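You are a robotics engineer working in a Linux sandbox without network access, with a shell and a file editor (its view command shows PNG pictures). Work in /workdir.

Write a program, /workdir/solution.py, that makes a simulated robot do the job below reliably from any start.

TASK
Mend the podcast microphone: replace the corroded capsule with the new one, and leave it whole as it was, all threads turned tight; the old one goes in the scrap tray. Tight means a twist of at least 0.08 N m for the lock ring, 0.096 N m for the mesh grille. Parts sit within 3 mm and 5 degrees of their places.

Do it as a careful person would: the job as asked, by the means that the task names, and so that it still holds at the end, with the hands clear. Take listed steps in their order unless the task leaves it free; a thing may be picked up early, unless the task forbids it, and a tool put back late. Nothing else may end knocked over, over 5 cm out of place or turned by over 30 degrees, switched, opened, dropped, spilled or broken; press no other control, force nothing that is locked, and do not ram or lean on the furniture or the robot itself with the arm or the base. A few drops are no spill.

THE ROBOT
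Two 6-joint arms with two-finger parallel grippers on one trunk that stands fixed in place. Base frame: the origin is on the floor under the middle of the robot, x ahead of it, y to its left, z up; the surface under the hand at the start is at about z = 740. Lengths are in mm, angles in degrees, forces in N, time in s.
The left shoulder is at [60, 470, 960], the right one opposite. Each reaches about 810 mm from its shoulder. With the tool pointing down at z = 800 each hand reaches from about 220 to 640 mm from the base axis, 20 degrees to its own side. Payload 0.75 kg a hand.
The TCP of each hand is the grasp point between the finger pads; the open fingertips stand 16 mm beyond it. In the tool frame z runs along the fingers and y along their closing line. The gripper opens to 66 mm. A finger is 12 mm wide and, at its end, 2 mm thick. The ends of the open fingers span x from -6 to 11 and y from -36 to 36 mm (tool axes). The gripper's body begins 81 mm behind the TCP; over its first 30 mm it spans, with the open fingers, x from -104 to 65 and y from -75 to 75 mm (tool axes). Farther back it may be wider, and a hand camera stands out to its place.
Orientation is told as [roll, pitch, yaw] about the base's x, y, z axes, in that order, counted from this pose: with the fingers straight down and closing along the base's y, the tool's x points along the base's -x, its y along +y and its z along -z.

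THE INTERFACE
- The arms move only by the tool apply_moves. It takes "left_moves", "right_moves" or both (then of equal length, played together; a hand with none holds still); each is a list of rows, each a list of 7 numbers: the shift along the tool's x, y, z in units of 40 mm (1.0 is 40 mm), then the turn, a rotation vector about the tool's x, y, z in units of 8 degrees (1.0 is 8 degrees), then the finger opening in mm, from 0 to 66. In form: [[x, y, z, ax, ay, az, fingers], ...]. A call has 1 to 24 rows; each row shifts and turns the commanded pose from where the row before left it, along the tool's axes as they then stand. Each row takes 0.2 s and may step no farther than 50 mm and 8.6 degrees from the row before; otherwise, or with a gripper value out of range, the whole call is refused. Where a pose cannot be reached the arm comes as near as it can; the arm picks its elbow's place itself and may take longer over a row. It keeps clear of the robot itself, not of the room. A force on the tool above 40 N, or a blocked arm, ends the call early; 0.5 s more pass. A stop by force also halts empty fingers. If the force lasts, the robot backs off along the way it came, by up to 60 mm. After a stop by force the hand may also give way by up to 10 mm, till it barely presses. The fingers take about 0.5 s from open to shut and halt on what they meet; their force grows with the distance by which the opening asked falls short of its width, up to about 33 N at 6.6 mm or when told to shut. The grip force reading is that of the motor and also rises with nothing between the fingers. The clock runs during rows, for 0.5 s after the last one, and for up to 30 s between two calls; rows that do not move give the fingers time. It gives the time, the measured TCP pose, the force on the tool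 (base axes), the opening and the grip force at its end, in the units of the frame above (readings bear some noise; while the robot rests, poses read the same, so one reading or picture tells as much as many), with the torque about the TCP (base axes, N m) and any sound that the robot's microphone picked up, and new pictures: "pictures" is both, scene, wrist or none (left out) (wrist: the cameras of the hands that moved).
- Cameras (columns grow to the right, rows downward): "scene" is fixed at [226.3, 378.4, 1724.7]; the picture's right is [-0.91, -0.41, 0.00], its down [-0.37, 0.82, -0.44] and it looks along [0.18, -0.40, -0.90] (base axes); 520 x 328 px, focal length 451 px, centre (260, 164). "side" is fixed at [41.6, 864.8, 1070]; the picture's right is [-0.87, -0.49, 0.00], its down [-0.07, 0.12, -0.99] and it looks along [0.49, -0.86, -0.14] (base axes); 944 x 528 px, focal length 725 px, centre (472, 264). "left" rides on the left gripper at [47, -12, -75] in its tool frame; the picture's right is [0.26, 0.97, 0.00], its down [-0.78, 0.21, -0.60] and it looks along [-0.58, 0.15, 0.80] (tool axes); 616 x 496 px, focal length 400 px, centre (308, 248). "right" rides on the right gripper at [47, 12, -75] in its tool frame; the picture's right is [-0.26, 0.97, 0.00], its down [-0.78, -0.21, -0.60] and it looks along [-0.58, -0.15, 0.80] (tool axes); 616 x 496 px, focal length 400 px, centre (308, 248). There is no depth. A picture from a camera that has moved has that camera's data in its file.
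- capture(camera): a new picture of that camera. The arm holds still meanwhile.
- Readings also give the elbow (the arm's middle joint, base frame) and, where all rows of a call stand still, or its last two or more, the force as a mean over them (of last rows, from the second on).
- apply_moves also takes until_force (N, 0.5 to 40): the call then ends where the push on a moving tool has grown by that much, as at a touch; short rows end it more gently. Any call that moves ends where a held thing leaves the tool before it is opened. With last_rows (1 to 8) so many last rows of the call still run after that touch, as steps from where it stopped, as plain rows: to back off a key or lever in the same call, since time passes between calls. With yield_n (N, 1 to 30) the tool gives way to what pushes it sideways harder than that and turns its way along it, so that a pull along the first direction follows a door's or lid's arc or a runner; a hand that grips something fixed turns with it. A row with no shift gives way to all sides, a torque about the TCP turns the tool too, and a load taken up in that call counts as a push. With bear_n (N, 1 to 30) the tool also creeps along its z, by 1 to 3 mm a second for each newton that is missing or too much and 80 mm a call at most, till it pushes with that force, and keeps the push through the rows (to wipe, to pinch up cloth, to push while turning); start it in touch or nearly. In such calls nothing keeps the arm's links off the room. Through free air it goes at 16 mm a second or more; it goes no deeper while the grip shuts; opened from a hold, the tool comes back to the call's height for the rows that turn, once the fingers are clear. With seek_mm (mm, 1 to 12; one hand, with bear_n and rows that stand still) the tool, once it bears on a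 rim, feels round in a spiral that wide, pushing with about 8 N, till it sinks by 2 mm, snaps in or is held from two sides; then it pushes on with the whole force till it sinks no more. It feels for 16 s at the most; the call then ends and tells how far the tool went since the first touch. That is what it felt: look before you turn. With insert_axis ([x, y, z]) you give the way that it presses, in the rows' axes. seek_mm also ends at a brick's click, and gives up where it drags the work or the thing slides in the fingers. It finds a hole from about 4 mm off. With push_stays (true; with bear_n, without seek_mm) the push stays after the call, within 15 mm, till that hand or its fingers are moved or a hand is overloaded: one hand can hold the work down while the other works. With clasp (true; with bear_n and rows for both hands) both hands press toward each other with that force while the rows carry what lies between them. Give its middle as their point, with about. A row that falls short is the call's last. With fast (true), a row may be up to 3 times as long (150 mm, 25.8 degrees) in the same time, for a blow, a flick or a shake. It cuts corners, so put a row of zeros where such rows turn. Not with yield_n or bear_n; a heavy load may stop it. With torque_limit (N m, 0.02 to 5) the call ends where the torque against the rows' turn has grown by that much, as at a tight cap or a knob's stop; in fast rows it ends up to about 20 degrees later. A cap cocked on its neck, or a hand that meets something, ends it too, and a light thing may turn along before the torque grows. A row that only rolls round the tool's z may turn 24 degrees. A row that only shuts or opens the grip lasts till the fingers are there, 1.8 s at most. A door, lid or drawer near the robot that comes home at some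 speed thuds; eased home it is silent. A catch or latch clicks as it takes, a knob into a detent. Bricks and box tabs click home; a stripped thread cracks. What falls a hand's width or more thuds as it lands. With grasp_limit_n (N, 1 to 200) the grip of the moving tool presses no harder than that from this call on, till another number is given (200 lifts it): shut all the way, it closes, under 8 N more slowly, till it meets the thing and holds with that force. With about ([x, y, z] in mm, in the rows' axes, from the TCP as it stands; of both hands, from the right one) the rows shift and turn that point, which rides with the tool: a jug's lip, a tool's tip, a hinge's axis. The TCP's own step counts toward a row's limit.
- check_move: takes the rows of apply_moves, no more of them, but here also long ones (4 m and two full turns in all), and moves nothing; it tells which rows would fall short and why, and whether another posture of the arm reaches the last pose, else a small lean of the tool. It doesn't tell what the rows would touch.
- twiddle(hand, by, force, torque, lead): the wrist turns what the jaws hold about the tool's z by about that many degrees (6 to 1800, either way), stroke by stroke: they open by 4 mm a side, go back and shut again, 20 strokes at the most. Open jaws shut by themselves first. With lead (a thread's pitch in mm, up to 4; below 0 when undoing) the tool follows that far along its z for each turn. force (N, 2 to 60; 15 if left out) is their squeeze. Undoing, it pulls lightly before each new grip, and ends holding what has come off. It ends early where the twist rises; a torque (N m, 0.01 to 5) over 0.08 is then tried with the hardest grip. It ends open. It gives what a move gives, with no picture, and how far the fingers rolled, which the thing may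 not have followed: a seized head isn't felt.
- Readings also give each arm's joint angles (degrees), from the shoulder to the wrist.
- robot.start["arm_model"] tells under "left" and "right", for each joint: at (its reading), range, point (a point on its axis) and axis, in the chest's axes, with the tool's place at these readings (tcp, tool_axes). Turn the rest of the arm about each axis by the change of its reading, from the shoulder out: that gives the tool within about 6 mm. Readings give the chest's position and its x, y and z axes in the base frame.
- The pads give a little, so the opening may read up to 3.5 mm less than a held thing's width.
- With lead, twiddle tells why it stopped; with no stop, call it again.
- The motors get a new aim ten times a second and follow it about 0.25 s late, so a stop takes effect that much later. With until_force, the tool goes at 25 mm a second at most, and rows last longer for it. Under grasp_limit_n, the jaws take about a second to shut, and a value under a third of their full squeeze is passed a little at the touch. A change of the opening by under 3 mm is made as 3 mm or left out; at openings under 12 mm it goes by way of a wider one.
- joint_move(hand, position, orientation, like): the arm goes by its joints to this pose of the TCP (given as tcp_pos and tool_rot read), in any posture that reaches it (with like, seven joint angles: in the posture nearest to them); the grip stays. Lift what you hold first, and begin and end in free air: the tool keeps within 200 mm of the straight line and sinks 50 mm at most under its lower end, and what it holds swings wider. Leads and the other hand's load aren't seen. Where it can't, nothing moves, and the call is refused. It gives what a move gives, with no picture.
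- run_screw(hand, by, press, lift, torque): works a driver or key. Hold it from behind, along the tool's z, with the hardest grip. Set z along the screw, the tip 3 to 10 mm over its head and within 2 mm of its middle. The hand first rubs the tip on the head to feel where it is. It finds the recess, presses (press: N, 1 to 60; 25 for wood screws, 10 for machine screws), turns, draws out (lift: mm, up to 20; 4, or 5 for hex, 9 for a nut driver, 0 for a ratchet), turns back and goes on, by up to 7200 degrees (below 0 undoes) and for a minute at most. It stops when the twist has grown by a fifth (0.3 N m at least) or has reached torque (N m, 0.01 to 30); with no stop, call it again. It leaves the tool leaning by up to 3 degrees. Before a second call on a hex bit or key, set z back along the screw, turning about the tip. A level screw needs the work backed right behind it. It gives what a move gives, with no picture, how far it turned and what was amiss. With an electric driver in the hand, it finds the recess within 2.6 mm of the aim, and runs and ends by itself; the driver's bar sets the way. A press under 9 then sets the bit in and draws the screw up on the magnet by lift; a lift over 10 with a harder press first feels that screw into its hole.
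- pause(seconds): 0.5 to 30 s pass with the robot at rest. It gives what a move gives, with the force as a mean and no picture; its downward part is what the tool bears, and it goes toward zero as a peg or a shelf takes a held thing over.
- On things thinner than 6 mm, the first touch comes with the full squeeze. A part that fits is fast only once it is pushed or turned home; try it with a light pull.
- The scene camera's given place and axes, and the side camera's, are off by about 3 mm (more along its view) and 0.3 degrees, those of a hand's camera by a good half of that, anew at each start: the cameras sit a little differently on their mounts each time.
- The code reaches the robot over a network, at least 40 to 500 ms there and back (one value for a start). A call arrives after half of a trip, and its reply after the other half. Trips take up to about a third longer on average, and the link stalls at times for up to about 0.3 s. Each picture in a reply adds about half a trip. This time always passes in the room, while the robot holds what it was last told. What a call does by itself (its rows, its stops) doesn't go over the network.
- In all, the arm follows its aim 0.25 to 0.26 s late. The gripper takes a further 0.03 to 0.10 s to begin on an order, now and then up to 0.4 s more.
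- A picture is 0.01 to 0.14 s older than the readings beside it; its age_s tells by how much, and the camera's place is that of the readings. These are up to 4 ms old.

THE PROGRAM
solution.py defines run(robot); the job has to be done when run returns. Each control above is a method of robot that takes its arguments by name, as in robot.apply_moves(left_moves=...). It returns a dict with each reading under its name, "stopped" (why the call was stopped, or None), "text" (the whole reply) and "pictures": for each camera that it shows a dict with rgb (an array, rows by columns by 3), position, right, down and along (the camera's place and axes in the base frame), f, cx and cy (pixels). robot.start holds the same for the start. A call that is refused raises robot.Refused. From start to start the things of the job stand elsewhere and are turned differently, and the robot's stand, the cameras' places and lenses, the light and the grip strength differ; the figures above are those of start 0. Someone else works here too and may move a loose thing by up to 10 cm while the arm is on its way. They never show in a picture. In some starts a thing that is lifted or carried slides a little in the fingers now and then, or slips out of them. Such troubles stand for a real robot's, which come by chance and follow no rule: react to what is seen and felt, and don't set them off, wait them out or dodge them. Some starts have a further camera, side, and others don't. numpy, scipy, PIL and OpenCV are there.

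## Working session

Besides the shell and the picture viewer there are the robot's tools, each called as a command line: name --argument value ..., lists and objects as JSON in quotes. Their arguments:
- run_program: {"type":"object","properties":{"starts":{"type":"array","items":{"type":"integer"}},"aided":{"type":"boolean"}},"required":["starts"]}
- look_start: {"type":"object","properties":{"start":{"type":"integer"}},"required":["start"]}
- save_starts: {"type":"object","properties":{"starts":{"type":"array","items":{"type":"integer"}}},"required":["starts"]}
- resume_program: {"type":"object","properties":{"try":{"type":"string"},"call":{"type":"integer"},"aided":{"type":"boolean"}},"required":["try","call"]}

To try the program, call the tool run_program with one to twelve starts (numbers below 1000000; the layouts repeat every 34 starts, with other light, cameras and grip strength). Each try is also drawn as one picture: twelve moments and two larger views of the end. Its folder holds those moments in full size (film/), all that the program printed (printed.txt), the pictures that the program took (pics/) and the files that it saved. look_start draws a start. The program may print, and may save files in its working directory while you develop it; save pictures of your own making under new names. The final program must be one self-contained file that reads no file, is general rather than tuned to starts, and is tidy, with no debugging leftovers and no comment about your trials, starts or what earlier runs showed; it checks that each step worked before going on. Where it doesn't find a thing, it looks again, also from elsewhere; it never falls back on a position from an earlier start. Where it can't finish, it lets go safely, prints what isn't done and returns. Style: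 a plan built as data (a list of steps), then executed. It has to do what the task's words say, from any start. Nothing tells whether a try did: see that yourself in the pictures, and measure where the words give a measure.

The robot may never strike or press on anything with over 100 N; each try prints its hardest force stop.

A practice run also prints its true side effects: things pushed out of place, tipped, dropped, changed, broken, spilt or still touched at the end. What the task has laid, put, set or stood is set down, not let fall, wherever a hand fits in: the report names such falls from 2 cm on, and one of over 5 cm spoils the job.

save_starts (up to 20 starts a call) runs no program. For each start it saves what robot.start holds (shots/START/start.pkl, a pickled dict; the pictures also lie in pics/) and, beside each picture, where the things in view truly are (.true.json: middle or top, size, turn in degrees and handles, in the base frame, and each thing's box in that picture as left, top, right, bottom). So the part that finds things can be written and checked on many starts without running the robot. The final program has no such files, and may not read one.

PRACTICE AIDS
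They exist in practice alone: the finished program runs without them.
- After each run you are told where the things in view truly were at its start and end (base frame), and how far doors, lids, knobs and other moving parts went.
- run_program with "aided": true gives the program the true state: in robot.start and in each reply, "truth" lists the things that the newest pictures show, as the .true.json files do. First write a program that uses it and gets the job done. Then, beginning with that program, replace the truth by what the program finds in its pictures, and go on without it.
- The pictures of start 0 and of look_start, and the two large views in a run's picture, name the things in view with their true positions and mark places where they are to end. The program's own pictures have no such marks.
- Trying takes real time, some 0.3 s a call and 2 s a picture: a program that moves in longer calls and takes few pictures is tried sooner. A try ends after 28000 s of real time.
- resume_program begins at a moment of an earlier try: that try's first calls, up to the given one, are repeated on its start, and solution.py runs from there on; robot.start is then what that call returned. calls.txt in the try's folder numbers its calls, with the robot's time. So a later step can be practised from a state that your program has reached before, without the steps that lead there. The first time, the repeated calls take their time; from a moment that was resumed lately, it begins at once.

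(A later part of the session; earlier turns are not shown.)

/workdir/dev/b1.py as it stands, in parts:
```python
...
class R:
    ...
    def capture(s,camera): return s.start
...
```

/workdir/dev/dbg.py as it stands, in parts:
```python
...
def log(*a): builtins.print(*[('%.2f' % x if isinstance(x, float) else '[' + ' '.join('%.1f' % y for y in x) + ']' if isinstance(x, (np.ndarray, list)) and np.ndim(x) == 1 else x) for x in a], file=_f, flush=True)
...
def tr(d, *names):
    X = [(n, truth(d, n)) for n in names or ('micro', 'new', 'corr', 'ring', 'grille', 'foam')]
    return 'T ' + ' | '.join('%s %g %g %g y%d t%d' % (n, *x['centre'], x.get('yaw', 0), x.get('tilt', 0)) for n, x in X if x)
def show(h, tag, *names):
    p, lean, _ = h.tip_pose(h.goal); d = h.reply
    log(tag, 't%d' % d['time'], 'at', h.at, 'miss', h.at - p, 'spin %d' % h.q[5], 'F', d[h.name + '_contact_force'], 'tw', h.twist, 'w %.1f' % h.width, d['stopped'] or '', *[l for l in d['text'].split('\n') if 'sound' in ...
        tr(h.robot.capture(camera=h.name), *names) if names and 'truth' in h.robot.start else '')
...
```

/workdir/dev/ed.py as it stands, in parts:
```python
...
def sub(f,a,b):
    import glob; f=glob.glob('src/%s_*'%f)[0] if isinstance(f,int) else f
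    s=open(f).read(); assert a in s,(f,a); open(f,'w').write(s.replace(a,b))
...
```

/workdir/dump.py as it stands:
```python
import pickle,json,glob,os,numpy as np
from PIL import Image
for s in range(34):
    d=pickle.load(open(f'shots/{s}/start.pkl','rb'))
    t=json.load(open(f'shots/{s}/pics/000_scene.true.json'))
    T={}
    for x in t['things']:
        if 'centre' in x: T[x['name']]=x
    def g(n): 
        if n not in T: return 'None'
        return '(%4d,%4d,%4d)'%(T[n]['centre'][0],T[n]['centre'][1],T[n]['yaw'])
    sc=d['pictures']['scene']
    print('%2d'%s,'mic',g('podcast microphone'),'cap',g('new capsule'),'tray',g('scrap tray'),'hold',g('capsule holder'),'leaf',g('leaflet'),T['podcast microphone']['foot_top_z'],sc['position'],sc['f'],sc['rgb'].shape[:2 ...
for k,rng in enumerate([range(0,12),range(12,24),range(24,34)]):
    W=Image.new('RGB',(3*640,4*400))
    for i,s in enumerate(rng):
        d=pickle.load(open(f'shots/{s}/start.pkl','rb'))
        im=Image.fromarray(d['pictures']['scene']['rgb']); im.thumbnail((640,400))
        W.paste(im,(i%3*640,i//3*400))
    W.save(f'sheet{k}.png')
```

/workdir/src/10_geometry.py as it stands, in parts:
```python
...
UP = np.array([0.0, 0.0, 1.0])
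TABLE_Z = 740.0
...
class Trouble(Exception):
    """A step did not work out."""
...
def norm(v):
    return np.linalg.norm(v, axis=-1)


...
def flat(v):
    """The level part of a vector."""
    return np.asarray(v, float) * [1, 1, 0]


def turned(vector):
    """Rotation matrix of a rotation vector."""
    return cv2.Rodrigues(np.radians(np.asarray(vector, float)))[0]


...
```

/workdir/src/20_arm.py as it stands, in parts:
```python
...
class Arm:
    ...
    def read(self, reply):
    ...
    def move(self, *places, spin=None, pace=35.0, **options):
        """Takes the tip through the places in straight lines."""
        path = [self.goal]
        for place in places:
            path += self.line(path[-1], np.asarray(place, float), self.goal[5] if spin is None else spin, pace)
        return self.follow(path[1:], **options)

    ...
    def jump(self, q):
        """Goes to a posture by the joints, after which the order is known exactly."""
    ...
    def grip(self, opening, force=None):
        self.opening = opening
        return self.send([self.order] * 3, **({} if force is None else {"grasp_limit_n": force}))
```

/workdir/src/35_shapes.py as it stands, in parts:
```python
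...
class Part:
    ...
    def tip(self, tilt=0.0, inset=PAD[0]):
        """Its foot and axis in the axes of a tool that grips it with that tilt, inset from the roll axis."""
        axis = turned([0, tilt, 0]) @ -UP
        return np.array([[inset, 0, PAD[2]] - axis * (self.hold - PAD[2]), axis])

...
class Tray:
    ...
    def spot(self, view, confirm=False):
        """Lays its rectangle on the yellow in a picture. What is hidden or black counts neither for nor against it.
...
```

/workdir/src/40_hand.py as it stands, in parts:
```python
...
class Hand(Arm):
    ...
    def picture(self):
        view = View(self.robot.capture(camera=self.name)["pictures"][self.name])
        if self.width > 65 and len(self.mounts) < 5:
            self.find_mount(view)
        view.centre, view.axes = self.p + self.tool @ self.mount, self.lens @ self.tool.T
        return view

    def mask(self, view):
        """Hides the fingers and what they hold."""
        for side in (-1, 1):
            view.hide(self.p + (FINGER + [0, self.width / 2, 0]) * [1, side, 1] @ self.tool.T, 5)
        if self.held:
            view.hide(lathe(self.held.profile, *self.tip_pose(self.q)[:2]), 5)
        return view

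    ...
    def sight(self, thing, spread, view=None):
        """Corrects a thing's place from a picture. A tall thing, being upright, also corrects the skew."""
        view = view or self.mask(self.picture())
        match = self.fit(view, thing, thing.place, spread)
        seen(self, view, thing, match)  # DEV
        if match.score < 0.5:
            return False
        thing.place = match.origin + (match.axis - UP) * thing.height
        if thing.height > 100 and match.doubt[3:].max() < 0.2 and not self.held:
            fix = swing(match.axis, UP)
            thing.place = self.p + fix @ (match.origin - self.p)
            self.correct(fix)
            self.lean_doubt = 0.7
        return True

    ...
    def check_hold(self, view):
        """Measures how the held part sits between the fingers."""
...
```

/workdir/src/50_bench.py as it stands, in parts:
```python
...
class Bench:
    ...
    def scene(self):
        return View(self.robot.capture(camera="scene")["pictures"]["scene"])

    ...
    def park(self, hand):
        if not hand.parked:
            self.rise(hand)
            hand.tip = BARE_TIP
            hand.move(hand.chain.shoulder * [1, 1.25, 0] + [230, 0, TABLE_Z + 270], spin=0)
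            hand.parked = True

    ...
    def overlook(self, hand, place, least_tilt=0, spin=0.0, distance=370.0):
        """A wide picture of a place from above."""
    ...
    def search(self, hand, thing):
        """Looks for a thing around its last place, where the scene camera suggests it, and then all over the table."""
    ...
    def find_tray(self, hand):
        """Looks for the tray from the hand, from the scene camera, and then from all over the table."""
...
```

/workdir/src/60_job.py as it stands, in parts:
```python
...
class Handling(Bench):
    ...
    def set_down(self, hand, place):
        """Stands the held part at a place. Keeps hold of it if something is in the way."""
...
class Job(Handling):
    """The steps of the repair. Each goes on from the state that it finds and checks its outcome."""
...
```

```bash
cd /workdir; cat src/60_job.py
```

```text
# ---------------------------------------------------------------- handling

THREAD_LENGTH = 3.0
PITCH = 1.0
STROKE = 160.0
HARDEST = 200


class Handling(Bench):
    """Picking up, setting down, and taking parts off the microphone and putting them on."""

    def approach(self, hand, part, tilt, inset=PAD[0]):
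        """Brings the open fingers just over a part. Tells whether it still stands where it stood."""
        thing = self.mic if part in self.mic.parts else part
        before = thing.place
        spin = self.stance(hand, part, self.foot(part), tilt) or 0.0
        self.travel(hand, thing.place + UP * (thing.height - part.hold + 28), spin, part.tip(tilt, inset))
        if not hand.sight(thing, 6):
            self.search(hand, thing)
            return False
        return norm(flat(thing.place - before)) < 8

    def foot(self, part):
        return self.mic.place + UP * (part.seat + part.rise) if part in self.mic.parts else part.place

    def grasp(self, hand, part, squeeze):
        """Centres the fingers round a part that is under or between them and shuts them."""
        thing = self.mic if part in self.mic.parts else part
        hand.opening = min(66.0, part.width + 17)
        if norm(self.foot(part) - hand.at) > 8:
            hand.move(np.r_[thing.place[:2], hand.at[2]], self.foot(part) + UP * 2, pace=8)
        if not hand.sight(thing, 3) or norm(self.foot(part) - hand.at) > 12:
            return False
        hand.settle(self.foot(part), 0.9, 1.3)
        return hand.close_on(part, self.foot(part), squeeze)

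    def pick(self, hand, part, tilt):
        if self.approach(hand, part, tilt) and self.grasp(hand, part, part.squeeze):
            part.place = None
            hand.move(hand.at + UP * 25, pace=8)
            hand.check_hold(hand.picture())

    def lower(self, hand, base, height, lowest, lag=2.5):
        """Sinks the held part over a base point in short steps till it is held up. Gives the height reached."""
        while height > lowest and hand.at[2] - base[2] < height + lag:
            height -= 4
            hand.move(base + UP * height, pace=2, ease=False)
            log("  down %d" % height, hand.at - base)  # DEV
        return hand.at[2] - base[2]

    def hover(self, hand, place, height):
        """Brings the held part upright over a place, and gives the picture from there."""
        for _ in range(3):
            tip = hand.tip
            self.travel(hand, place + UP * height, self.stance(hand, hand.held, place, hand.tilt) or 0.0)
            view = hand.picture()
            hand.check_hold(view)
            if angle(tip[1], hand.tip[1]) < 4:
                break
        return hand.mask(view)

    def set_down(self, hand, place):
        """Stands the held part at a place. Keeps hold of it if something is in the way."""
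        part = hand.held
        self.hover(hand, place, 36)
        hand.move(place + UP * 8, pace=5, ease=False)
        if self.lower(hand, place, 8, -4 if part.soft else -12) > 11:
            self.bare &= norm(GRID - place) > 30
            return
        part.place = hand.at
        hand.let_go()
        hand.sight(part, 3)
        show(hand, "set down", part.name, "micro")  # DEV

    def take_off(self, part, tilt):
        """Lifts the top part off the microphone, unless the microphone comes along."""
        hand, mic = self.left, self.mic
        if not (self.approach(hand, part, tilt) and self.grasp(hand, part, part.squeeze)):
            return
        start = hand.at
        mic.remove(part)
        hand.move(start + UP * 12, pace=2)
        view = hand.mask(hand.picture())
        stays, comes = (Match(view, BODY, place, UP, hand.p, (2, 2, 0.5, 0.3, 0.3)).score
                        for place in (mic.place, mic.place + hand.at - start))
        show(hand, "lift stays %.2f comes %.2f" % (stays, comes), "micro", part.name)  # DEV
        if comes > stays:
            mic.add(part, part.rise)
            hand.move(start - UP, pace=2)
            hand.let_go()
            part.rise = max(0.0, part.rise - PITCH)
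            return
        hand.move(np.r_[start[:2], mic.place[2] + mic.height + 8], pace=3)

    def put_on(self, part):
        """Lowers the held part onto the microphone, starting afresh where it catches."""
        hand, mic = self.left, self.mic
        rise = THREAD_LENGTH if part.tight else 0.0
        rest, before = part.seat + rise, mic.place
        view = self.hover(hand, mic.place + UP * rest, mic.height + 12 - rest)
        if not hand.sight(mic, 3, view) or norm(mic.place - before) > 8:
            self.search(hand, mic)
            return
        height = mic.height + 3
        for attempt in range(10):
            base = mic.place + 0.25 * attempt * ROUND[attempt * 46 % len(ROUND)]
            hand.settle(base + UP * height, 0.7, 1.5)
            height = self.lower(hand, base, height, rest - 8, 7 if part.soft else 2.5)
            if height < rest + 2:
                mic.add(part, rise)
                hand.let_go()
                show(hand, "put on", part.name, "micro")  # DEV
                return
            show(hand, "CAUGHT", part.name, "micro")  # DEV
            height += 4
            hand.move(base + UP * height, pace=3)
            view = hand.picture()
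            hand.check_hold(view)
            hand.sight(mic, 3, hand.mask(view))
        self.set_down(hand, self.free_spot(hand, hand))

    def gauge(self, part):
        """How far the microphone's top part stands above its seat, or None if it does not show there."""
        hand, mic = self.left, self.mic
        view = hand.mask(hand.picture())
        if not hand.sight(mic, 3, view):
            return None
        match = hand.fit(view, part, self.foot(part), 1.0)
        seen(hand, view, part, match)  # DEV
        log("rise", float(match.origin[2] - mic.place[2] - part.seat))  # DEV
        return match.origin[2] - mic.place[2] - part.seat if match.score > 0.4 else None

    def pass_on(self, part, place, hands):
        """One move toward having a part in one of the hands, gripped so that it can be stood at a place.

        Gives that hand once it is so.
        """
        holder = next((hand for hand in self.hands if hand.held is part), None)
        if holder in hands and self.stance(holder, part, place, holder.tilt) is not None:
            return holder
        if holder:
            taker = min(hands, key=lambda hand: norm(place - hand.chain.shoulder))
            self.set_down(holder, self.free_spot(holder, taker))
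            return None
        able = [self.left] if part in self.mic.parts else self.hands
        ways = [(hand, self.tilt_for(hand, part, self.foot(part), place)) for hand in able if hand in hands]
        ways = [way for way in ways if way[1] is not None] or [(hand, self.tilt_for(hand, part, self.foot(part))) for hand in able]
        hand, tilt = min(ways, key=lambda way: 90 if way[1] is None else way[1])
        log("way", part.name, hand.name, tilt)  # DEV
        if tilt is None:
            raise Trouble("no hand gets at the %s" % part.name)
        if part in self.mic.parts:
            self.take_off(part, tilt)
        else:
            if hand.lean_doubt > 1:
                self.align(hand)
            self.pick(hand, part, tilt)
        return None

    def bite(self, part, spin):
        """Grips a threaded part for a stroke, and presses so that the microphone does not turn along."""
        hand = self.left
        hand.tip = part.tip(0, 1.2)
        place, lean, _ = hand.tip_pose(hand.q)
        if (norm(place - self.foot(part)) > 8 or angle(lean, UP) > 4) and not self.approach(hand, part, 0, 1.2):
            return False
        hand.roll(spin)
        self.idle_twists.append(abs(hand.twist))
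        if not self.grasp(hand, part, HARDEST):
            self.rise(hand)
            return False
        hand.move(hand.at - UP * 5, ease=False)
        return True

    def turn_home(self, part):
        """One tightening stroke, in ever shorter steps toward the thread's end. Gives the twist reached."""
        hand, idle, twists = self.left, np.median(self.idle_twists), [0.0] * 3
        while hand.goal[5] > -STROKE and np.mean(twists[-2:]) < 0.2 and twists[-1] < 0.28 and sum(twists[-12:]) < 1.7:
            step = 2.0 if max(twists[-2:]) > 0.06 else max(8.0, 360 * (part.rise / PITCH - 0.4))
            before = hand.goal[5]
            stopped = hand.roll(max(before - step, -STROKE), 7, **({"torque_limit": 0.02} if step > 8 else {}))
            part.rise = max(0.0, part.rise - (before - hand.goal[5]) / 360 * PITCH)
            twists.append(0.07 if stopped else hand.twist - idle)
            if stopped:
                hand.move(hand.at - UP * 5, ease=False)
        log("  idle %.3f twists" % idle, " ".join("%d" % (100 * t) for t in twists[3:]))  # DEV
        return np.mean(twists[-3:]) if hand.goal[5] > -STROKE else 0.0


# ---------------------------------------------------------------- the steps

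def tries(count, failure):
    """Runs a loop that many times, and then gives up."""
    yield from range(count)
    raise Trouble(failure)


class Job(Handling):
    """The steps of the repair. Each goes on from the state that it finds and checks its outcome."""

    def survey(self, mic):
        for hand in self.hands:
            self.park(hand)
            hand.picture()
        view, hand = self.scene(), self.left
        mic.place = next((place for place, _ in spots(view, mic)), None)
        for _ in tries(4, "the microphone does not show clearly"):
            if mic.place is not None:
                self.align(hand)
                self.travel(hand, mic.place + UP * (mic.height + 25) + 30 * unit(flat(hand.p - mic.place)), tip=self.foam.tip(5))
                if hand.sight(mic, 10):
                    break
            self.search(hand, mic)
        self.align(hand)
        self.note_bare(view)
        self.tray.spot(view)
        for side in (-50, 20):
            toward = turned(UP * side) @ unit(flat(hand.chain.shoulder - mic.place))
            self.note_bare(self.overlook(hand, mic.place + 130 * toward))
        if self.tray.place is None:
            self.find_tray(hand)
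        self.search(hand, self.new)

    def draw_near(self, mic):
        hand = self.left
        for _ in tries(5, "the microphone cannot be brought within reach"):
            berth = self.berth()
            if berth is mic.place:
                return
            tilt = self.tilt_for(hand, mic, mic.place, mic.place + UP * 90)
            if tilt is not None and self.approach(hand, mic, tilt) and self.grasp(hand, mic, mic.squeeze):
                hand.move(hand.at + UP * 14, berth + UP * 14, pace=5)
                show(hand, "carried", "micro")  # DEV
                self.lower(hand, berth, 14, -8)
                mic.place = hand.at
                hand.let_go()
                hand.sight(mic, 5)
                show(hand, "moved", "micro")  # DEV

    def unscrew(self, part):
        hand = self.left
        for _ in tries(12, "the %s does not come loose" % part.name):
            if part.rise >= THREAD_LENGTH:
                return
            if self.bite(part, -STROKE):
                hand.roll(STROKE, 12)
                self.idle_twists.append(abs(hand.twist))
                self.mic.add(part, min(THREAD_LENGTH, part.rise + (hand.q[5] + STROKE) / 360 * PITCH))
                hand.let_go()
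                show(hand, "undone", "micro", part.name)  # DEV

    def set_aside(self, part):
        hand = self.left
        for _ in tries(8, "the %s cannot be set aside" % part.name):
            if part in self.mic.parts:
                if part.tight:
                    self.unscrew(part)
                self.pass_on(part, self.foot(part), [hand])
            elif hand.held:
                self.set_down(hand, self.free_spot(hand, hand))
            else:
                return

    def scrap(self, part):
        tray = self.tray
        for _ in tries(12, "the %s cannot be brought to the tray" % part.name):
            if part.place is not None and tray.distance(part.place) < 0:
                return
            before = tray.place
            hand = self.pass_on(part, tray.place + UP * tray.height, self.hands)
            if hand:
                self.travel(hand, tray.place + UP * 150, self.stance(hand, part, tray.place + UP * tray.height, hand.tilt))
                if not tray.spot(hand.mask(hand.picture()), confirm=True):
                    self.find_tray(hand)
                if norm(tray.place - before) < 15:
                    self.set_down(hand, tray.place + UP * tray.floor)

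    def fit(self, part):
        mic = self.mic
        for _ in tries(14, "the %s does not go on" % part.name):
            if part not in mic.parts:
                if self.pass_on(part, mic.place + UP * part.seat, [self.left]):
                    self.put_on(part)
                continue
            rise = self.gauge(part)
            if rise is not None and rise < part.rise + 1.8:
                return
            raise Trouble("the %s does not sit right" % part.name)

    def tighten(self, part):
        for _ in tries(12, "the %s does not get tight" % part.name):
            if self.bite(part, STROKE):
                twist = self.turn_home(part)
                self.mic.rebuild()
                self.left.let_go()
                show(self.left, "stroke %.2f" % twist, "micro", part.name)  # DEV
                if twist > 1.3 * part.tight:
                    break
        if (self.gauge(part) or 0.0) > 1.5:
            raise Trouble("the %s binds before it is down" % part.name)

    def withdraw(self, _):
        for hand in self.hands:
            if hand.held:
                self.set_down(hand, self.free_spot(hand, hand))
            self.park(hand)

    def recover(self):
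        raise Trouble("a part has slipped")


PLAN = [
    ("look over the bench", Job.survey, "mic"),
    ("pull off the foam windscreen", Job.set_aside, "foam"),
    ("bring the microphone within reach", Job.draw_near, "mic"),
    ("unscrew the mesh grille", Job.unscrew, "grille"),
    ("set the mesh grille aside", Job.set_aside, "grille"),
    ("unscrew the lock ring", Job.unscrew, "ring"),
    ("set the lock ring aside", Job.set_aside, "ring"),
    ("put the corroded capsule in the scrap tray", Job.scrap, "old"),
    ("put the new capsule in", Job.fit, "new"),
    ("put the lock ring on", Job.fit, "ring"),
    ("tighten the lock ring", Job.tighten, "ring"),
    ("put the mesh grille on", Job.fit, "grille"),
    ("tighten the mesh grille", Job.tighten, "grille"),
    ("push the foam windscreen on", Job.fit, "foam"),
    ("take the hands away", Job.withdraw, "mic"),
]


def run(robot):
    job = Job(robot)
    for number, (words, step, name) in enumerate(PLAN):
        log("==", words, "t%d" % job.left.reply["time"])  # DEV
        try:
            for _ in tries(4, "the %s keeps slipping" % getattr(job, name).name):
                try:
                    step(job, getattr(job, name))
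                    break
                except Slipped:
                    show(job.left, "SLIPPED", "micro", getattr(job, name).name)  # DEV
                    job.recover()
        except (Trouble, robot.Refused) as trouble:
            log("TROUBLE", trouble)  # DEV
            print("Stopped, because %s. Not done: %s." % (trouble, "; ".join(words for words, _, _ in PLAN[number:])))
            return
    print("The microphone is mended.")
```

```bash
cd /workdir; for f in dev/build.sh dev/ed.py dev/dbg.py dev/brief.sh dev/last.sh dev/pb.py dev/p9.py dev/off.py; do echo "### $f"; cat $f; done; ls dev runs
```

```text
### dev/build.sh
cd /workdir
if [ "$1" = final ]; then cat src/*.py | grep -v '# DEV' > solution.py
elif [ -n "$1" ]; then cat src/*.py dev/dbg.py dev/$1.py > solution.py; else cat src/*.py dev/dbg.py > solution.py; fi
python3 -m py_compile solution.py; python3 -m pyflakes solution.py 2>/dev/null | grep -v 'imported but\|redefinition'
### dev/ed.py
import os; os.chdir('/workdir')
def sub(f,a,b):
    import glob; f=glob.glob('src/%s_*'%f)[0] if isinstance(f,int) else f
    s=open(f).read(); assert a in s,(f,a); open(f,'w').write(s.replace(a,b))
def between(f,a,b,new):
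    import glob; f=glob.glob('src/%s_*'%f)[0] if isinstance(f,int) else f
    s=open(f).read(); i=s.index(a); j=s.index(b,i+1) if b else len(s); open(f,'w').write(s[:i]+new+s[j:])
### dev/dbg.py


# ---- development only
import builtins, pickle
from PIL import Image
np.set_printoptions(precision=1, suppress=True, linewidth=220)
_f = open('log.txt', 'w')
def log(*a): builtins.print(*[('%.2f' % x if isinstance(x, float) else '[' + ' '.join('%.1f' % y for y in x) + ']' if isinstance(x, (np.ndarray, list)) and np.ndim(x) == 1 else x) for x in a], file=_f, flush=True)
def truth(d, name):
    for x in d.get('truth', []):
        if name in x['name'] and 'centre' in x and 'holder' not in x['name']: return x
def tr(d, *names):
    X = [(n, truth(d, n)) for n in names or ('micro', 'new', 'corr', 'ring', 'grille', 'foam')]
    return 'T ' + ' | '.join('%s %g %g %g y%d t%d' % (n, *x['centre'], x.get('yaw', 0), x.get('tilt', 0)) for n, x in X if x)
def show(h, tag, *names):
    p, lean, _ = h.tip_pose(h.goal); d = h.reply
    log(tag, 't%d' % d['time'], 'at', h.at, 'miss', h.at - p, 'spin %d' % h.q[5], 'F', d[h.name + '_contact_force'], 'tw', h.twist, 'w %.1f' % h.width, d['stopped'] or '', *[l for l in d['text'].split('\n') if 'sound' in l.lower() or 'hear' in l],
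        tr(h.robot.capture(camera=h.name), *names) if names and 'truth' in h.robot.start else '')
SIDE = False
def draw(v, ms, k=2):
    im = cv2.resize(v.rgb, None, fx=k, fy=k, interpolation=cv2.INTER_CUBIC)
    for m in ms:
        if m.dev:
            for u, g in zip(m.dev['U'], m.dev['good']): cv2.circle(im, tuple(((u + .5) * k - .5).round().astype(int).tolist()), 1, (0, 255, 0) if g > .4 else (255, 0, 255), -1)
    return im
def cut(v,m):
    d=m.dev; lo,hi=d['U'].min(0),d['U'].max(0); c=lo+hi; h=(hi-lo).max()+30
    return np.array(Image.fromarray(draw(v,[m])).crop((int(c[0]-h),int(c[1]-h),int(c[0]+h),int(c[1]+h))))
_n = [0]
def seen(h, v, thing, m, held=False):
    _n[0] += 1
    if held: log('  #%d hold' % _n[0], thing.name, (m.origin - h.p) @ h.tool, np.degrees(m.axis @ h.tool)[:2], 'd', m.change, 'score', float(m.score))
    else: log('  #%d see' % _n[0], thing.name, m.origin + (m.axis - UP) * thing.height, 'd', m.change, 'score', float(m.score), 'dbt', float(m.doubt[3:].max()))
    if m.dev: Image.fromarray(cut(v, m)).resize((360, 360)).save('m%03d.jpg' % _n[0], quality=90)
### dev/brief.sh
cd /workdir; d=${1:-$(ls -d runs/* | tail -1)}; cut -c1-220 $d/log.txt | sed 's/ miss .* w / w /; s/microphone/mic/; s/foam windscreen/foam/; s/mesh grille/grille/; s/lock ring/ring/; s/corroded capsule/old/; s/new capsule/new/'
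### dev/last.sh
cd /workdir; d=${1:-$(ls -d runs/* | tail -1)}; cat $d/log.txt; tail -1 $d/calls.txt; python3 dev/sheet.py 6 240 240 $(ls $d/m*.jpg | tail -24)
### dev/pb.py
def begin(robot,on,**places):
    global SIDE; SIDE=True
    B=Job(robot); L=B.left; L.skew=turned([-1.6,-1.6,3.6]); L.lean_doubt=.7; L.mounts=[np.array([47.9,-12.7,-77.3])]*5; L.mount=L.mounts[0]; L.opening=min(66,round(L.width)); L.jump(L.q); B.right.jump(B.right.q)
    mic=B.mic; mic.parts=[getattr(B,n) for n in on]; mic.rebuild(); mic.place=np.array([484.5,158.3,740.2])
    for n,p in places.items(): getattr(B,n).place=np.r_[p,739.5]
    B.bare=B.table=(GRID[...,0]>270)&(GRID[...,0]<620)&(GRID[...,1]>-150); return B,L,mic
### dev/p9.py
def run(robot):
    B=Job(robot); L=B.left; L.skew=turned([2.9,-1.5,-2.7]); L.lean_doubt=.7; L.mounts=[np.array([49.5,-13.4,-77.7])]*5; L.mount=L.mounts[0]; L.opening=0; L.jump(L.q)
    L.held=B.old; L.tip=B.old.tip(35); L.check_hold(L.picture()); a=L.at; b=np.array([526,-40,890])
    try:
        for t in (.2,.4,.6,.8,1,.5,0,1,0):
            L.move(a+(b-a)*t,pace=28); show(L,'t%.1f'%t); L.check_hold(L.picture())
    except Slipped: pass
### dev/off.py
import sys,glob,json,pickle,os,time
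from PIL import Image
sys.path.insert(0,'dev')
for f in sorted(glob.glob('src/*.py')): exec(compile(open(f).read(),f,'exec'))
exec(open('dev/dbg.py').read().replace("open('log.txt', 'w')","sys.stdout")); exec(open('dev/util.py').read())
def shots(): return sorted(map(int,os.listdir('shots')))
def start(s): return pickle.load(open(f'shots/{s}/start.pkl','rb'))
def things(s):
    T={}
    for f in glob.glob(f'shots/{s}/pics/*.true.json'):
        for x in json.load(open(f))['things']:
            if 'centre' in x: T[x['name']]=x
    return T
CA=np.array([[.256,.9667,0],[-.7759,.2054,-.5965],[-.5766,.1528,.8026]])
dev:
a1.py
a2.py
a3.py
a4.py
a5.py
a6.py
a7.py
a8.py
a9.py
b1.py
b2.py
b3.py
b4.py
b5.py
b6.py
brief.sh
build.sh
bundle.py
crop.py
dbg.py
e1.py
e2.py
e3.py
e4.py
e5.py
e6.py
e7.py
ed.py
ex.py
last.sh
lib0.py
off.py
p1.py
p2.py
p3.py
p4.py
p5.py
p6.py
p7.py
p8.py
p9.py
pb.py
plot.py
sheet.py
util.py
vis0.py

runs:
003_start0
004_start0
004_start6
005_start0
006_start0
007_start0
008_start0
009_start0
010_start0
011_start0
012_start0
012_start29
014_start0
014_start34
014_start9
015_start0
016_start0
017_start0
018_start0
019_start0
020_start0
021_start0
022_start0
023_start0
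024_start0
025_start0
026_start0
027_start0
028_start1
029_start1
030_start1
```

```bash
cd /workdir; sh dev/brief.sh runs/029_start1 | tail -70; ls runs/029_start1 | head; cat runs/030_start1/log.txt; tail -12 runs/030_start1/calls.txt; python3 dump.py | head -40
```

```text
lift stays 1.00 comes 0.44 t47 at [443.5 152.3 855.7] w 54.1  T micro 441 151 796 y-79 t0 | foam 440 151 887 y-79 t0
  #12 hold foam [4.0 -0.2 39.0] [0.8 -0.0] d [1.3 -0.2 -0.5 -0.0 -0.8] score 0.77
  down 4 [0.9 -0.5 3.0]
  down 0 [0.1 -0.1 -0.7]
  down -4 [0.1 0.1 -1.4]
  #13 see foam [402.8 292.7 738.4] d [0.5 0.4 -0.2 -0.7 0.4] score 0.93 dbt 0.20
set down t64 at [403.0 291.7 738.7] w 65.9  T foam 401 291 769 y-68 t0 | micro 441 151 796 y-79 t0
== bring the mic within reach t64
== unscrew the grille t64
  #14 see mic [444.2 153.1 737.7] d [0.2 -0.1 0.1 0.0 0.0] score 0.69 dbt 0.12
  #15 see mic [443.2 153.5 737.8] d [-1.0 0.4 0.1 0.0 0.1] score 0.67 dbt 0.09
grip grille t81 at [443.7 153.2 832.5] w 39.5  
undone t91 at [444.8 151.9 832.2] w 57.3  T micro 441 151 796 y-79 t0 | grille 441 151 865 y-117 t0
  #16 see mic [442.9 153.5 737.9] d [-0.3 0.0 0.1 0.0 0.0] score 0.67 dbt 0.09
grip grille t107 at [443.4 153.2 832.8] w 39.5  
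undone t116 at [443.5 153.0 833.0] w 57.3  T micro 441 151 796 y-79 t0 | grille 441 151 866 y-160 t0
  #17 see mic [442.9 153.2 737.8] d [0.0 -0.3 -0.1 -0.0 0.0] score 0.66 dbt 0.08
grip grille t127 at [443.1 153.3 833.9] w 39.7  
undone t137 at [443.4 152.9 833.8] w 57.4  T micro 441 151 796 y-79 t0 | grille 441 151 867 y155 t0
  #18 see mic [443.1 153.2 737.7] d [0.2 0.0 -0.0 -0.1 -0.0] score 0.68 dbt 0.09
grip grille t146 at [443.7 152.9 835.2] w 39.7  
undone t155 at [445.5 152.2 833.1] w 57.3  T micro 441 151 796 y-79 t0 | grille 442 151 867 y110 t0
== set the grille aside t155
way grille left 0
  #19 see mic [444.6 152.8 737.7] d [1.4 -0.5 -0.1 0.2 -0.0] score 0.71 dbt 0.12
  #20 see mic [444.5 152.7 737.7] d [-0.1 -0.1 -0.0 -0.1 0.1] score 0.68 dbt 0.08
grip grille t176 at [445.1 152.3 835.0] w 39.7  
lift stays 1.00 comes 0.54 t179 at [444.9 151.8 846.2] w 39.7  T micro 441 151 796 y-79 t0 | grille 441 152 873 y108 t0
  #21 hold grille [4.8 0.1 41.8] [-0.2 0.0] d [1.1 0.1 7.5 0.0 -0.0] score 0.69
  down 4 [-0.2 2.2 1.2]
  down 0 [-0.4 2.2 -1.0]
  down -4 [0.2 2.1 -1.2]
  #22 see grille [510.5 284.0 737.8] d [0.1 -0.2 -1.0 -0.1 0.3] score 0.52 dbt 0.37
set down t195 at [510.4 284.2 738.5] w 56.6  T grille 509 283 769 y124 t0 | micro 441 151 796 y-79 t0
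== unscrew the ring t195
  #23 see mic [444.2 152.9 738.0] d [-0.3 0.2 0.4 0.0 -0.1] score 0.94 dbt 0.09
  #24 see mic [443.4 153.0 738.5] d [-0.8 0.1 0.5 -0.1 -0.0] score 0.89 dbt 0.09
grip ring t211 at [443.8 153.1 842.9] w 32.2  
undone t221 at [444.5 151.7 842.3] w 48.8  T micro 441 151 796 y-79 t0 | ring 441 151 853 y-121 t0
  #25 see mic [443.2 153.1 738.1] d [-0.2 0.1 -0.3 0.1 0.1] score 0.88 dbt 0.09
grip ring t228 at [443.5 152.9 843.2] w 31.2  
undone t238 at [443.9 152.2 842.1] w 49.0  T micro 441 151 796 y-79 t0 | ring 441 151 854 y-164 t0
  #26 see mic [443.3 153.2 738.4] d [0.1 0.1 0.3 -0.1 -0.0] score 0.90 dbt 0.09
grip ring t247 at [444.3 152.7 844.0] w 31.8  
undone t257 at [444.5 151.7 844.5] w 48.6  T micro 441 151 796 y-79 t0 | ring 441 151 855 y157 t0
  #27 see mic [443.2 152.7 738.3] d [-0.1 -0.5 -0.1 0.0 -0.1] score 0.90 dbt 0.09
grip ring t264 at [443.6 153.0 846.2] w 32.0  
undone t273 at [444.9 152.2 844.4] w 48.6  T micro 441 151 796 y-78 t0 | ring 442 151 855 y113 t0
== set the ring aside t273
way ring left 0
  #28 see mic [444.1 152.7 738.4] d [1.0 -0.1 0.1 0.1 0.0] score 0.93 dbt 0.09
  #29 see mic [443.9 153.0 738.5] d [-0.3 0.3 0.1 -0.1 0.1] score 0.90 dbt 0.08
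grip ring t289 at [445.1 151.6 846.3] w 32.3  
lift stays 1.00 comes 0.37 t291 at [444.0 152.0 858.6] w 32.3  T micro 441 151 796 y-78 t0 | ring 442 150 867 y111 t0
  #30 hold ring [4.1 0.2 18.4] [0.3 0.0] d [-0.6 0.2 0.6 0.0 -0.9] score 0.88
  down 4 [0.3 -2.8 4.7]
  down 0 [0.4 -2.8 0.4]
  down -4 [-0.0 -1.9 -3.2]
  down -8 [0.2 -2.2 -3.3]
  #31 see ring [346.5 42.7 736.3] d [0.3 -1.1 -0.4 0.2 0.4] score 0.89 dbt 0.49
set down t308 at [345.8 42.7 735.6] w 49.4  T ring 343 40 747 y94 t0 | micro 441 151 796 y-78 t0
== put the old in the scrap tray t308
way old left 35
  #32 see mic [440.1 147.5 736.1] d [-3.8 -5.5 -2.4 0.1 0.1] score 0.88 dbt 0.42
  #33 see mic [440.2 147.2 735.8] d [0.1 -0.3 -0.3 -0.2 0.4] score 0.87 dbt 0.19
grip old t327 at [439.8 146.8 839.0] w 18.9  
lift stays 0.58 comes 0.37 t329 at [440.2 147.1 851.3] w 18.9  T micro 441 151 796 y-78 t0 | old 441 151 871 y-77 t0
STOPPED t335 at [524.2 -40.7 889.7] w 0.0 stopped in row 10 (left hand): the held thing left the tool; the commanded pose is now the measured one heard: thud 
SLIPPED t336 at [523.6 -39.7 889.1] w 0.0  T micro 441 151 796 y-78 t0
TROUBLE a part has slipped
calls.txt
film
film.png
log.txt
m001.jpg
m002.jpg
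m003.jpg
m004.jpg
m005.jpg
m006.jpg
  #1 hold corroded capsule [15.4 0.2 26.8] [-32.7 -0.1] d [-0.7 0.2 -0.1 -0.1 -0.2] score 0.87
t0.2 t336 at [455.8 110.6 869.2] miss [-0.4 0.6 -1.4] spin 0 F [0.1 -0.8 -1.1] tw -0.01 w 18.9  
  #2 hold corroded capsule [15.4 0.3 26.8] [-32.6 -0.1] d [0.0 0.0 0.0 0.0 -0.1] score 0.86
t0.4 t338 at [472.6 74.4 874.1] miss [-1.1 1.9 -1.3] spin -1 F [0.5 0.3 0.0] tw -0.03 w 18.9  
  #3 hold corroded capsule [15.4 0.3 26.7] [-32.5 -0.1] d [0.1 -0.0 -0.1 -0.1 -0.1] score 0.82
t0.6 t340 at [489.2 35.4 879.1] miss [-1.9 0.4 -1.2] spin -1 F [-1.0 0.7 -1.0] tw -0.03 w 18.9  
  #4 hold corroded capsule [15.4 0.3 26.8] [-32.8 -0.1] d [-0.1 0.0 0.2 -0.0 0.3] score 0.83
STOPPED t342 at [507.3 -1.7 885.0] miss [-1.3 0.8 -0.2] spin -1 F [0.2 -1.2 0.4] tw 0.01 w 0.0 stopped in row 6 (left hand): the held thing left the tool; the commanded pose is now the measured one heard: thud 
209 333.0 s capture
210 333.1 s capture
211 334.1 s joint_move
212 334.1 s capture
213 336.1 s apply_moves
214 336.2 s capture
215 338.2 s apply_moves
216 338.3 s capture
217 340.2 s apply_moves
218 340.3 s capture
219 342.5 s apply_moves
220 343.3 s joint_move
 0 mic ( 479, 156, -60) cap ( 294, -88,-145) tray ( 502, -70, -90) hold ( 362, -40,  90) leaf None [740.0, 853.0] [ 226.3  378.4 1724.7] 450.6 (328, 520) 399.9 (496, 616) True [0.0, -0.1, 959.9]
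 1 mic ( 441, 151, -79) cap ( 579, 116,  99) tray ( 523, -47,-142) hold ( 412, -40,  90) leaf None [740.0, 853.0] [ 261.6  251.3 1686.2] 400.9 (328, 520) 399.9 (496, 616) True [0.1, 0.0, 959.9]
 2 mic ( 495, 108, -62) cap ( 313,  88,  75) tray ( 502, -70, -90) hold ( 362, -40,  90) leaf ( 730, 148, -99) [740.0, 853.0] [ 416.2   57.7 1784.1] 363.1 (328, 520) 399.9 (496, 616) True [0.1, -0.1, 960.1]
 3 mic ( 528, 119,-100) cap ( 292,-166,-122) tray ( 343,   6, 100) hold ( 362, -90,  90) leaf None [740.0, 853.0] [ -83.3  188.4 2037.7] 450.6 (328, 520) 399.9 (496, 616) True [-0.0, 0.1, 960.0]
 4 mic ( 436,  84, -51) cap ( 292,-167, 125) tray ( 446, -71,  79) hold ( 362, -90,  90) leaf None [740.0, 853.0] [ 150.9   75.9 1769. ] 394.9 (328, 520) 399.9 (496, 616) True [0.0, 0.2, 960.1]
 5 mic ( 524, 120,-134) cap ( 299,  -7, 160) tray ( 491, -82,-126) hold ( 362, -90,  90) leaf None [740.0, 853.0] [ 167.9 -161.3 1719.2] 370.8 (328, 520) 399.9 (496, 616) True [-0.2, 0.1, 960.0]
 6 mic ( 322,  33,-113) cap ( 450, -19, 128) tray ( 462,-134, 121) hold ( 362,-140,  90) leaf ( 651,  43, -87) [740.0, 853.0] [ 126.8  169.  1687. ] 447.6 (328, 520) 399.9 (496, 616) True [0.1, 0.2, 960.0]
 7 mic ( 369,  96,-101) cap ( 387, -48, -75) tray ( 402,-170, -90) hold ( 262,-140,  90) leaf ( 606, 105, -93) [740.0, 853.0] [  56.1  130.5 1685.2] 450.6 (328, 520) 399.9 (496, 616) True [-0.0, 0.1, 959.9]
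 8 mic ( 316,  -9, -71) cap ( 492,  29, -50) tray ( 481, -72,  72) hold ( 362,-140,  90) leaf ( 706,  88, -84) [740.0, 853.0] [ 240.8  -89.2 1724.9] 342.4 (328, 520) 399.9 (496, 616) True [0.1, 0.0, 960.0]
 9 mic ( 435, 195, -53) cap ( 453,  57,  41) tray ( 552, -20, -90) hold ( 412,  10,  90) leaf None [740.0, 853.0] [ 112.1  268.1 1679.1] 450.6 (328, 520) 399.9 (496, 616) True [-0.1, -0.0, 960.0]
10 mic ( 458,  79, -16) cap ( 295,-168,  24) tray ( 478,-144,  71) hold ( 362,-140,  90) leaf None [740.0, 853.0] [ 155.6   -4.8 1743.8] 399.7 (328, 520) 399.9 (496, 616) True [-0.1, -0.0, 960.0]
11 mic ( 414,  79,-106) cap ( 618,  89,-174) tray ( 552, -70, -90) hold ( 412, -40,  90) leaf None [740.0, 853.0] [ 270.7  101.  1758.7] 329.2 (328, 520) 399.9 (496, 616) True [0.1, -0.2, 960.1]
12 mic ( 401,  90,-122) cap ( 361,-161,  68) tray ( 457,-106, 177) hold ( 362, -90,  90) leaf ( 713, 111, -81) [740.0, 853.0] [ 160.5   33.2 1706.5] 429.7 (328, 520) 399.9 (496, 616) True [-0.1, 0.1, 960.2]
13 mic ( 432,  87,-143) cap ( 420, -92, -38) tray ( 502, -70, -90) hold ( 362, -40,  90) leaf None [740.0, 853.0] [  34.9  105.2 1986.6] 450.6 (328, 520) 399.9 (496, 616) True [0.0, 0.1, 959.9]
14 mic ( 453, 207, -91) cap ( 343, 126,   4) tray ( 552,  30, -90) hold ( 412,  60,  90) leaf None [740.0, 853.0] [ 209.8  237.  1738.5] 347.4 (328, 520) 399.9 (496, 616) True [0.1, -0.0, 960.0]
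15 mic ( 352,  32,-142) cap ( 394, -81,  22) tray ( 529, -51,  46) hold ( 362,-140,  90) leaf None [740.0, 853.0] [ 197.9  -28.7 1738.3] 351.1 (328, 520) 399.9 (496, 616) True [-0.0, -0.1, 959.9]
16 mic ( 477,  94,-130) cap ( 362,  72,  24) tray ( 502, -70, -90) hold ( 362, -40,  90) leaf None [740.0, 853.0] [  87.5 -157.4 2024.5] 450.6 (328, 520) 399.9 (496, 616) True [0.1, -0.0, 960.1]
17 mic ( 504,  89,-107) cap ( 346,  68,  27) tray ( 486, -65,   0) hold ( 362, -90,  90) leaf None [740.0, 853.0] [ 163.5   43.7 1707.9] 359.9 (328, 520) 399.9 (496, 616) True [-0.1, 0.1, 960.1]
18 mic ( 394,  92,-121) cap ( 280,-195,  55) tray ( 514, -85, -48) hold ( 362,-140,  90) leaf None [740.0, 853.0] [  -6.1 -228.7 2057.4] 450.6 (328, 520) 399.9 (496, 616) True [0.0, 0.0, 959.9]
19 mic ( 519, 141,-140) cap ( 397,  31,-179) tray ( 497, -62, -91) hold ( 412, -90,  90) leaf None [740.0, 853.0] [ 298.   109.4 1758.9] 332.2 (328, 520) 399.9 (496, 616) True [0.1, 0.0, 959.8]
20 mic ( 353,  63,-104) cap ( 321, -61, -46) tray ( 542,  43, -32) hold ( 412, -90,  90) leaf None [740.0, 853.0] [ 215.   253.  1721.3] 450.6 (328, 520) 399.9 (496, 616) True [-0.0, 0.1, 959.8]
21 mic ( 483, 104, -33) cap ( 382,-184, -69) tray ( 556, -63, 146) hold ( 412, -90,  90) leaf None [740.0, 853.0] [ 245.8  176.9 1746.9] 450.6 (328, 520) 399.9 (496, 616) True [0.1, -0.1, 960.0]
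22 mic ( 375,  72, -56) cap ( 497,  65, 149) tray ( 502,-120, -90) hold ( 362, -90,  90) leaf None [740.0, 853.0] [ 211.3  119.  1727.6] 362.2 (328, 520) 399.9 (496, 616) True [0.2, 0.1, 960.0]
23 mic ( 389,  91,-124) cap ( 405,-126, -72) tray ( 502, -70, -90) hold ( 362, -40,  90) leaf ( 731,  78, -90) [740.0, 853.0] [ 200.3  100.1 1710.9] 394.4 (328, 520) 399.9 (496, 616) True [0.1, 0.1, 960.0]
24 mic ( 287,  60, -63) cap ( 357,-155, 151) tray ( 441,  12, -83) hold ( 262, -90,  90) leaf ( 609,  95, -93) [740.0, 853.0] [-134.3  264.9 1994.6] 450.6 (328, 520) 399.9 (496, 616) True [0.0, 0.0, 960.0]
25 mic ( 381,  76, -66) cap ( 505, 109, -30) tray ( 552, -70, -90) hold ( 412, -40,  90) leaf None [740.0, 853.0] [ 203.6  -41.7 1729.8] 390.6 (328, 520) 399.9 (496, 616) True [0.0, 0.1, 960.0]
26 mic ( 487, 195,-113) cap ( 330,  45, -31) tray ( 507,  48,  10) hold ( 412,  60,  90) leaf None [740.0, 853.0] [ 218.1  194.  1723.6] 404.9 (328, 520) 399.9 (496, 616) True [0.1, 0.1, 960.2]
27 mic ( 424, 225, -50) cap ( 529, 178,  85) tray ( 551,  44,-131) hold ( 412,  10,  90) leaf None [740.0, 853.0] [ 174.5  246.8 1690.3] 400.3 (328, 520) 399.9 (496, 616) True [-0.1, -0.1, 960.0]
28 mic ( 401, 138, -97) cap ( 281,-146,-102) tray ( 406, -82, 103) hold ( 312, -90,  90) leaf ( 661, 123,-103) [740.0, 853.0] [ 300.8 -154.8 1752.6] 450.6 (328, 520) 399.9 (496, 616) True [-0.1, -0.0, 960.0]
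29 mic ( 562, 211, -92) cap ( 403, -47, 121) tray ( 525,  21, 167) hold ( 412,  10,  90) leaf None [740.0, 853.0] [ 260.1  256.3 1698.2] 450.6 (328, 520) 399.9 (496, 616) True [-0.0, 0.1, 960.1]
30 mic ( 481,  92, -62) cap ( 327, -14, -88) tray ( 430,-188,  24) hold ( 412, -90,  90) leaf None [740.0, 853.0] [  98.3   71.4 1764.6] 391.4 (328, 520) 399.9 (496, 616) True [-0.1, -0.2, 960.1]
31 mic ( 491, 137, -97) cap ( 348, -54,  65) tray ( 552,-120, -90) hold ( 412, -90,  90) leaf None [740.0, 853.0] [ 200.7  192.5 1773.5] 405.0 (328, 520) 399.9 (496, 616) True [-0.1, -0.1, 960.1]
32 mic ( 394, -17, -89) cap ( 265, -56,-136) tray ( 452,-170, -90) hold ( 312,-140,  90) leaf ( 658,  83, -79) [740.0, 853.0] [  -9.3  164.2 2032.7] 450.6 (328, 520) 399.9 (496, 616) True [0.0, 0.0, 960.1]
33 mic ( 475, 145, -73) cap ( 606, 139,  74) tray ( 552, -20, -90) hold ( 412,  10,  90) leaf None [740.0, 853.0] [ 255.2  165.6 1732.4] 412.5 (328, 520) 399.9 (496, 616) True [-0.1, 0.1, 959.9]
```

View /workdir/start0/pics/000_side.png

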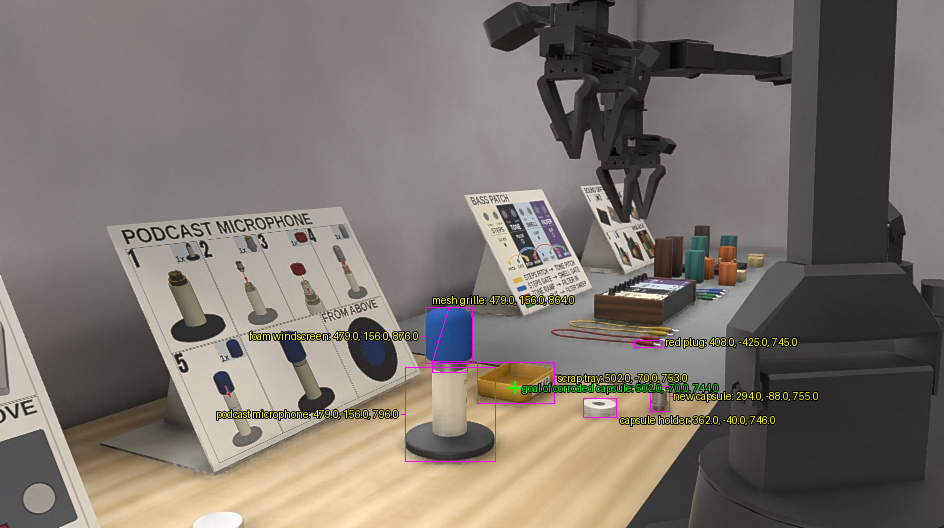

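```bash
cd /workdir; cat > dev/p9.py <<'E'
def run(robot):
    B=Job(robot); L=B.left; L.skew=turned([2.9,-1.5,-2.7]); L.lean_doubt=.7; L.mounts=[np.array([49.5,-13.4,-77.7])]*5; L.mount=L.mounts[0]; L.opening=0; L.jump(L.q)
    L.held=B.old; L.tip=B.old.tip(35); L.grip(0.0,200); L.check_hold(L.picture()); a=L.at; b=np.array([526,-40,890])
    try:
        for t in (.2,.4,.6,.8,1,.5,0):
            L.move(a+(b-a)*t,pace=15); show(L,'t%.1f'%t); L.check_hold(L.picture())
    except Slipped: pass
    for i in range(4):
        robot.pause(seconds=1); log(tr(robot.capture(camera='scene'),'corr'))
E
sh dev/build.sh p9
```

```text
(no output)
```

resume_program --try "029_start1" --call 208 --aided true

```text
start 1: the program ran to its end; ended at 353 s after 21 calls; force stops 0; side effects: mic capsule old was dropped, not set down; picture: runs/031_start1/film.png
truly, at the start (base frame, mm): podcast microphone middle [441.0, 151.0, 796.0], turned -79.0 degrees; new capsule middle [579.0, 116.0, 755.0], turned 99.0 degrees; foam windscreen middle [441.0, 151.0, 876.0], turned -79.0 degrees; mesh grille middle [441.0, 151.0, 864.0], turned -79.0 degrees; scrap tray top [523.0, -47.0, 744.0], turned -142.0 degrees; capsule holder middle [412.0, -40.0, 746.0], turned 90.0 degrees; scrap tray middle [523.0, -47.0, 753.0], turned -142.0 degrees; black keycap middle [412.0, 456.0, 745.0], turned -84.0 degrees; orange keycap middle [472.0, 456.0, 745.0], turned -99.0 degrees; purple keycap middle [412.0, 508.0, 745.0], turned -92.0 degrees; blue keycap middle [472.0, 508.0, 745.0], turned -84.0 degrees; red keycap middle [412.0, 560.0, 745.0], turned -94.0 degrees; green keycap middle [532.0, 508.0, 745.0], turned -90.0 degrees; white keycap middle [472.0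, 560.0, 745.0], turned -99.0 degrees; jog wheel middle [592.0, 450.0, 748.0], turned 90.0 degrees; yellow keycap middle [532.0, 560.0, 745.0], turned -92.0 degrees
truly, at the end (base frame, mm): podcast microphone middle [441.0, 151.0, 796.0], turned -78.0 degrees; new capsule middle [579.0, 116.0, 755.0], turned 99.0 degrees; foam windscreen middle [401.0, 291.0, 769.0], turned -68.0 degrees; lock ring middle [343.0, 40.0, 747.0], turned 94.0 degrees; mesh grille middle [509.0, 283.0, 769.0], turned 124.0 degrees; corroded capsule middle [369.0, 55.0, 752.0], turned 176.0 degrees; scrap tray top [524.0, -49.0, 744.0], turned -142.0 degrees; scrap tray middle [524.0, -49.0, 753.0], turned -142.0 degrees; capsule holder middle [412.0, -40.0, 746.0], turned 90.0 degrees; leaflet middle [776.0, 99.0, 873.0], turned -99.0 degrees; red plug middle [458.0, -465.0, 745.0], turned 90.0 degrees; red plug middle [458.0, -425.0, 745.0], turned 90.0 degrees; red patch lead middle [574.0, -445.0, 742.0]
```

```bash
cd /workdir; sh dev/brief.sh
```

```text
  #1 hold old [15.4 0.2 26.7] [-32.8 -0.0] d [-0.7 0.2 -0.2 -0.0 -0.1] score 0.86
t0.2 t337 at [456.3 111.6 869.0] w 18.6  
  #2 hold old [15.4 0.2 26.7] [-32.7 -0.0] d [0.0 0.0 0.0 0.0 -0.1] score 0.85
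t0.4 t339 at [471.5 74.6 873.3] w 18.6  
  #3 hold old [15.3 0.2 26.7] [-32.4 -0.1] d [0.0 -0.0 -0.1 -0.1 -0.3] score 0.82
t0.6 t342 at [489.9 37.2 877.8] w 18.6  
  #4 hold old [15.4 0.3 26.8] [-32.7 -0.1] d [-0.1 0.0 0.2 -0.0 0.4] score 0.82
STOPPED t344 at [509.1 -1.3 884.7] w 0.0 stopped in row 7 (left hand): the held thing left the tool; the commanded pose is now the measured one heard: thud 
T corr 369 55 752 y176 t98
T corr 369 55 752 y176 t98
T corr 369 55 752 y176 t98
T corr 369 55 752 y176 t98
```

```bash
cd /workdir; cat > /tmp/e.py <<'E'
exec(open('/workdir/dev/ed.py').read())
sub(40,"match.doubt[3:].max() < 0.2 and","match.doubt[3:].max() < 0.28 * self.lean_doubt and")
sub(60,'''                if not tray.spot(hand.mask(hand.picture()), confirm=True):
                    self.find_tray(hand)
                if norm(tray.place - before) < 15:
                    self.set_down(hand, tray.place + UP * tray.floor)
''','''                if not (tray.spot(hand.mask(hand.picture()), confirm=True) or tray.spot(self.scene(), confirm=True)):
                    self.find_tray(hand)
                if norm(tray.place - before) < 15:
                    self.set_down(hand, tray.place + UP * tray.floor)
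                    tray.spot(self.overlook(hand, tray.place))
''')
sub(60,'''        raise Trouble("a part has slipped")
''','''        for hand in self.hands:
            if hand.held:
                part, hand.held = hand.held, None
                part.place = flat(hand.at) + UP * TABLE_Z
                hand.grip(66.0)
                self.park(hand)  # DEV
                log("FELL", tr(self.robot.capture(camera="scene")))  # DEV
                self.search(hand, part)
''')
E
python3 /tmp/e.py; sh dev/build.sh
```

```text
(no output)
```

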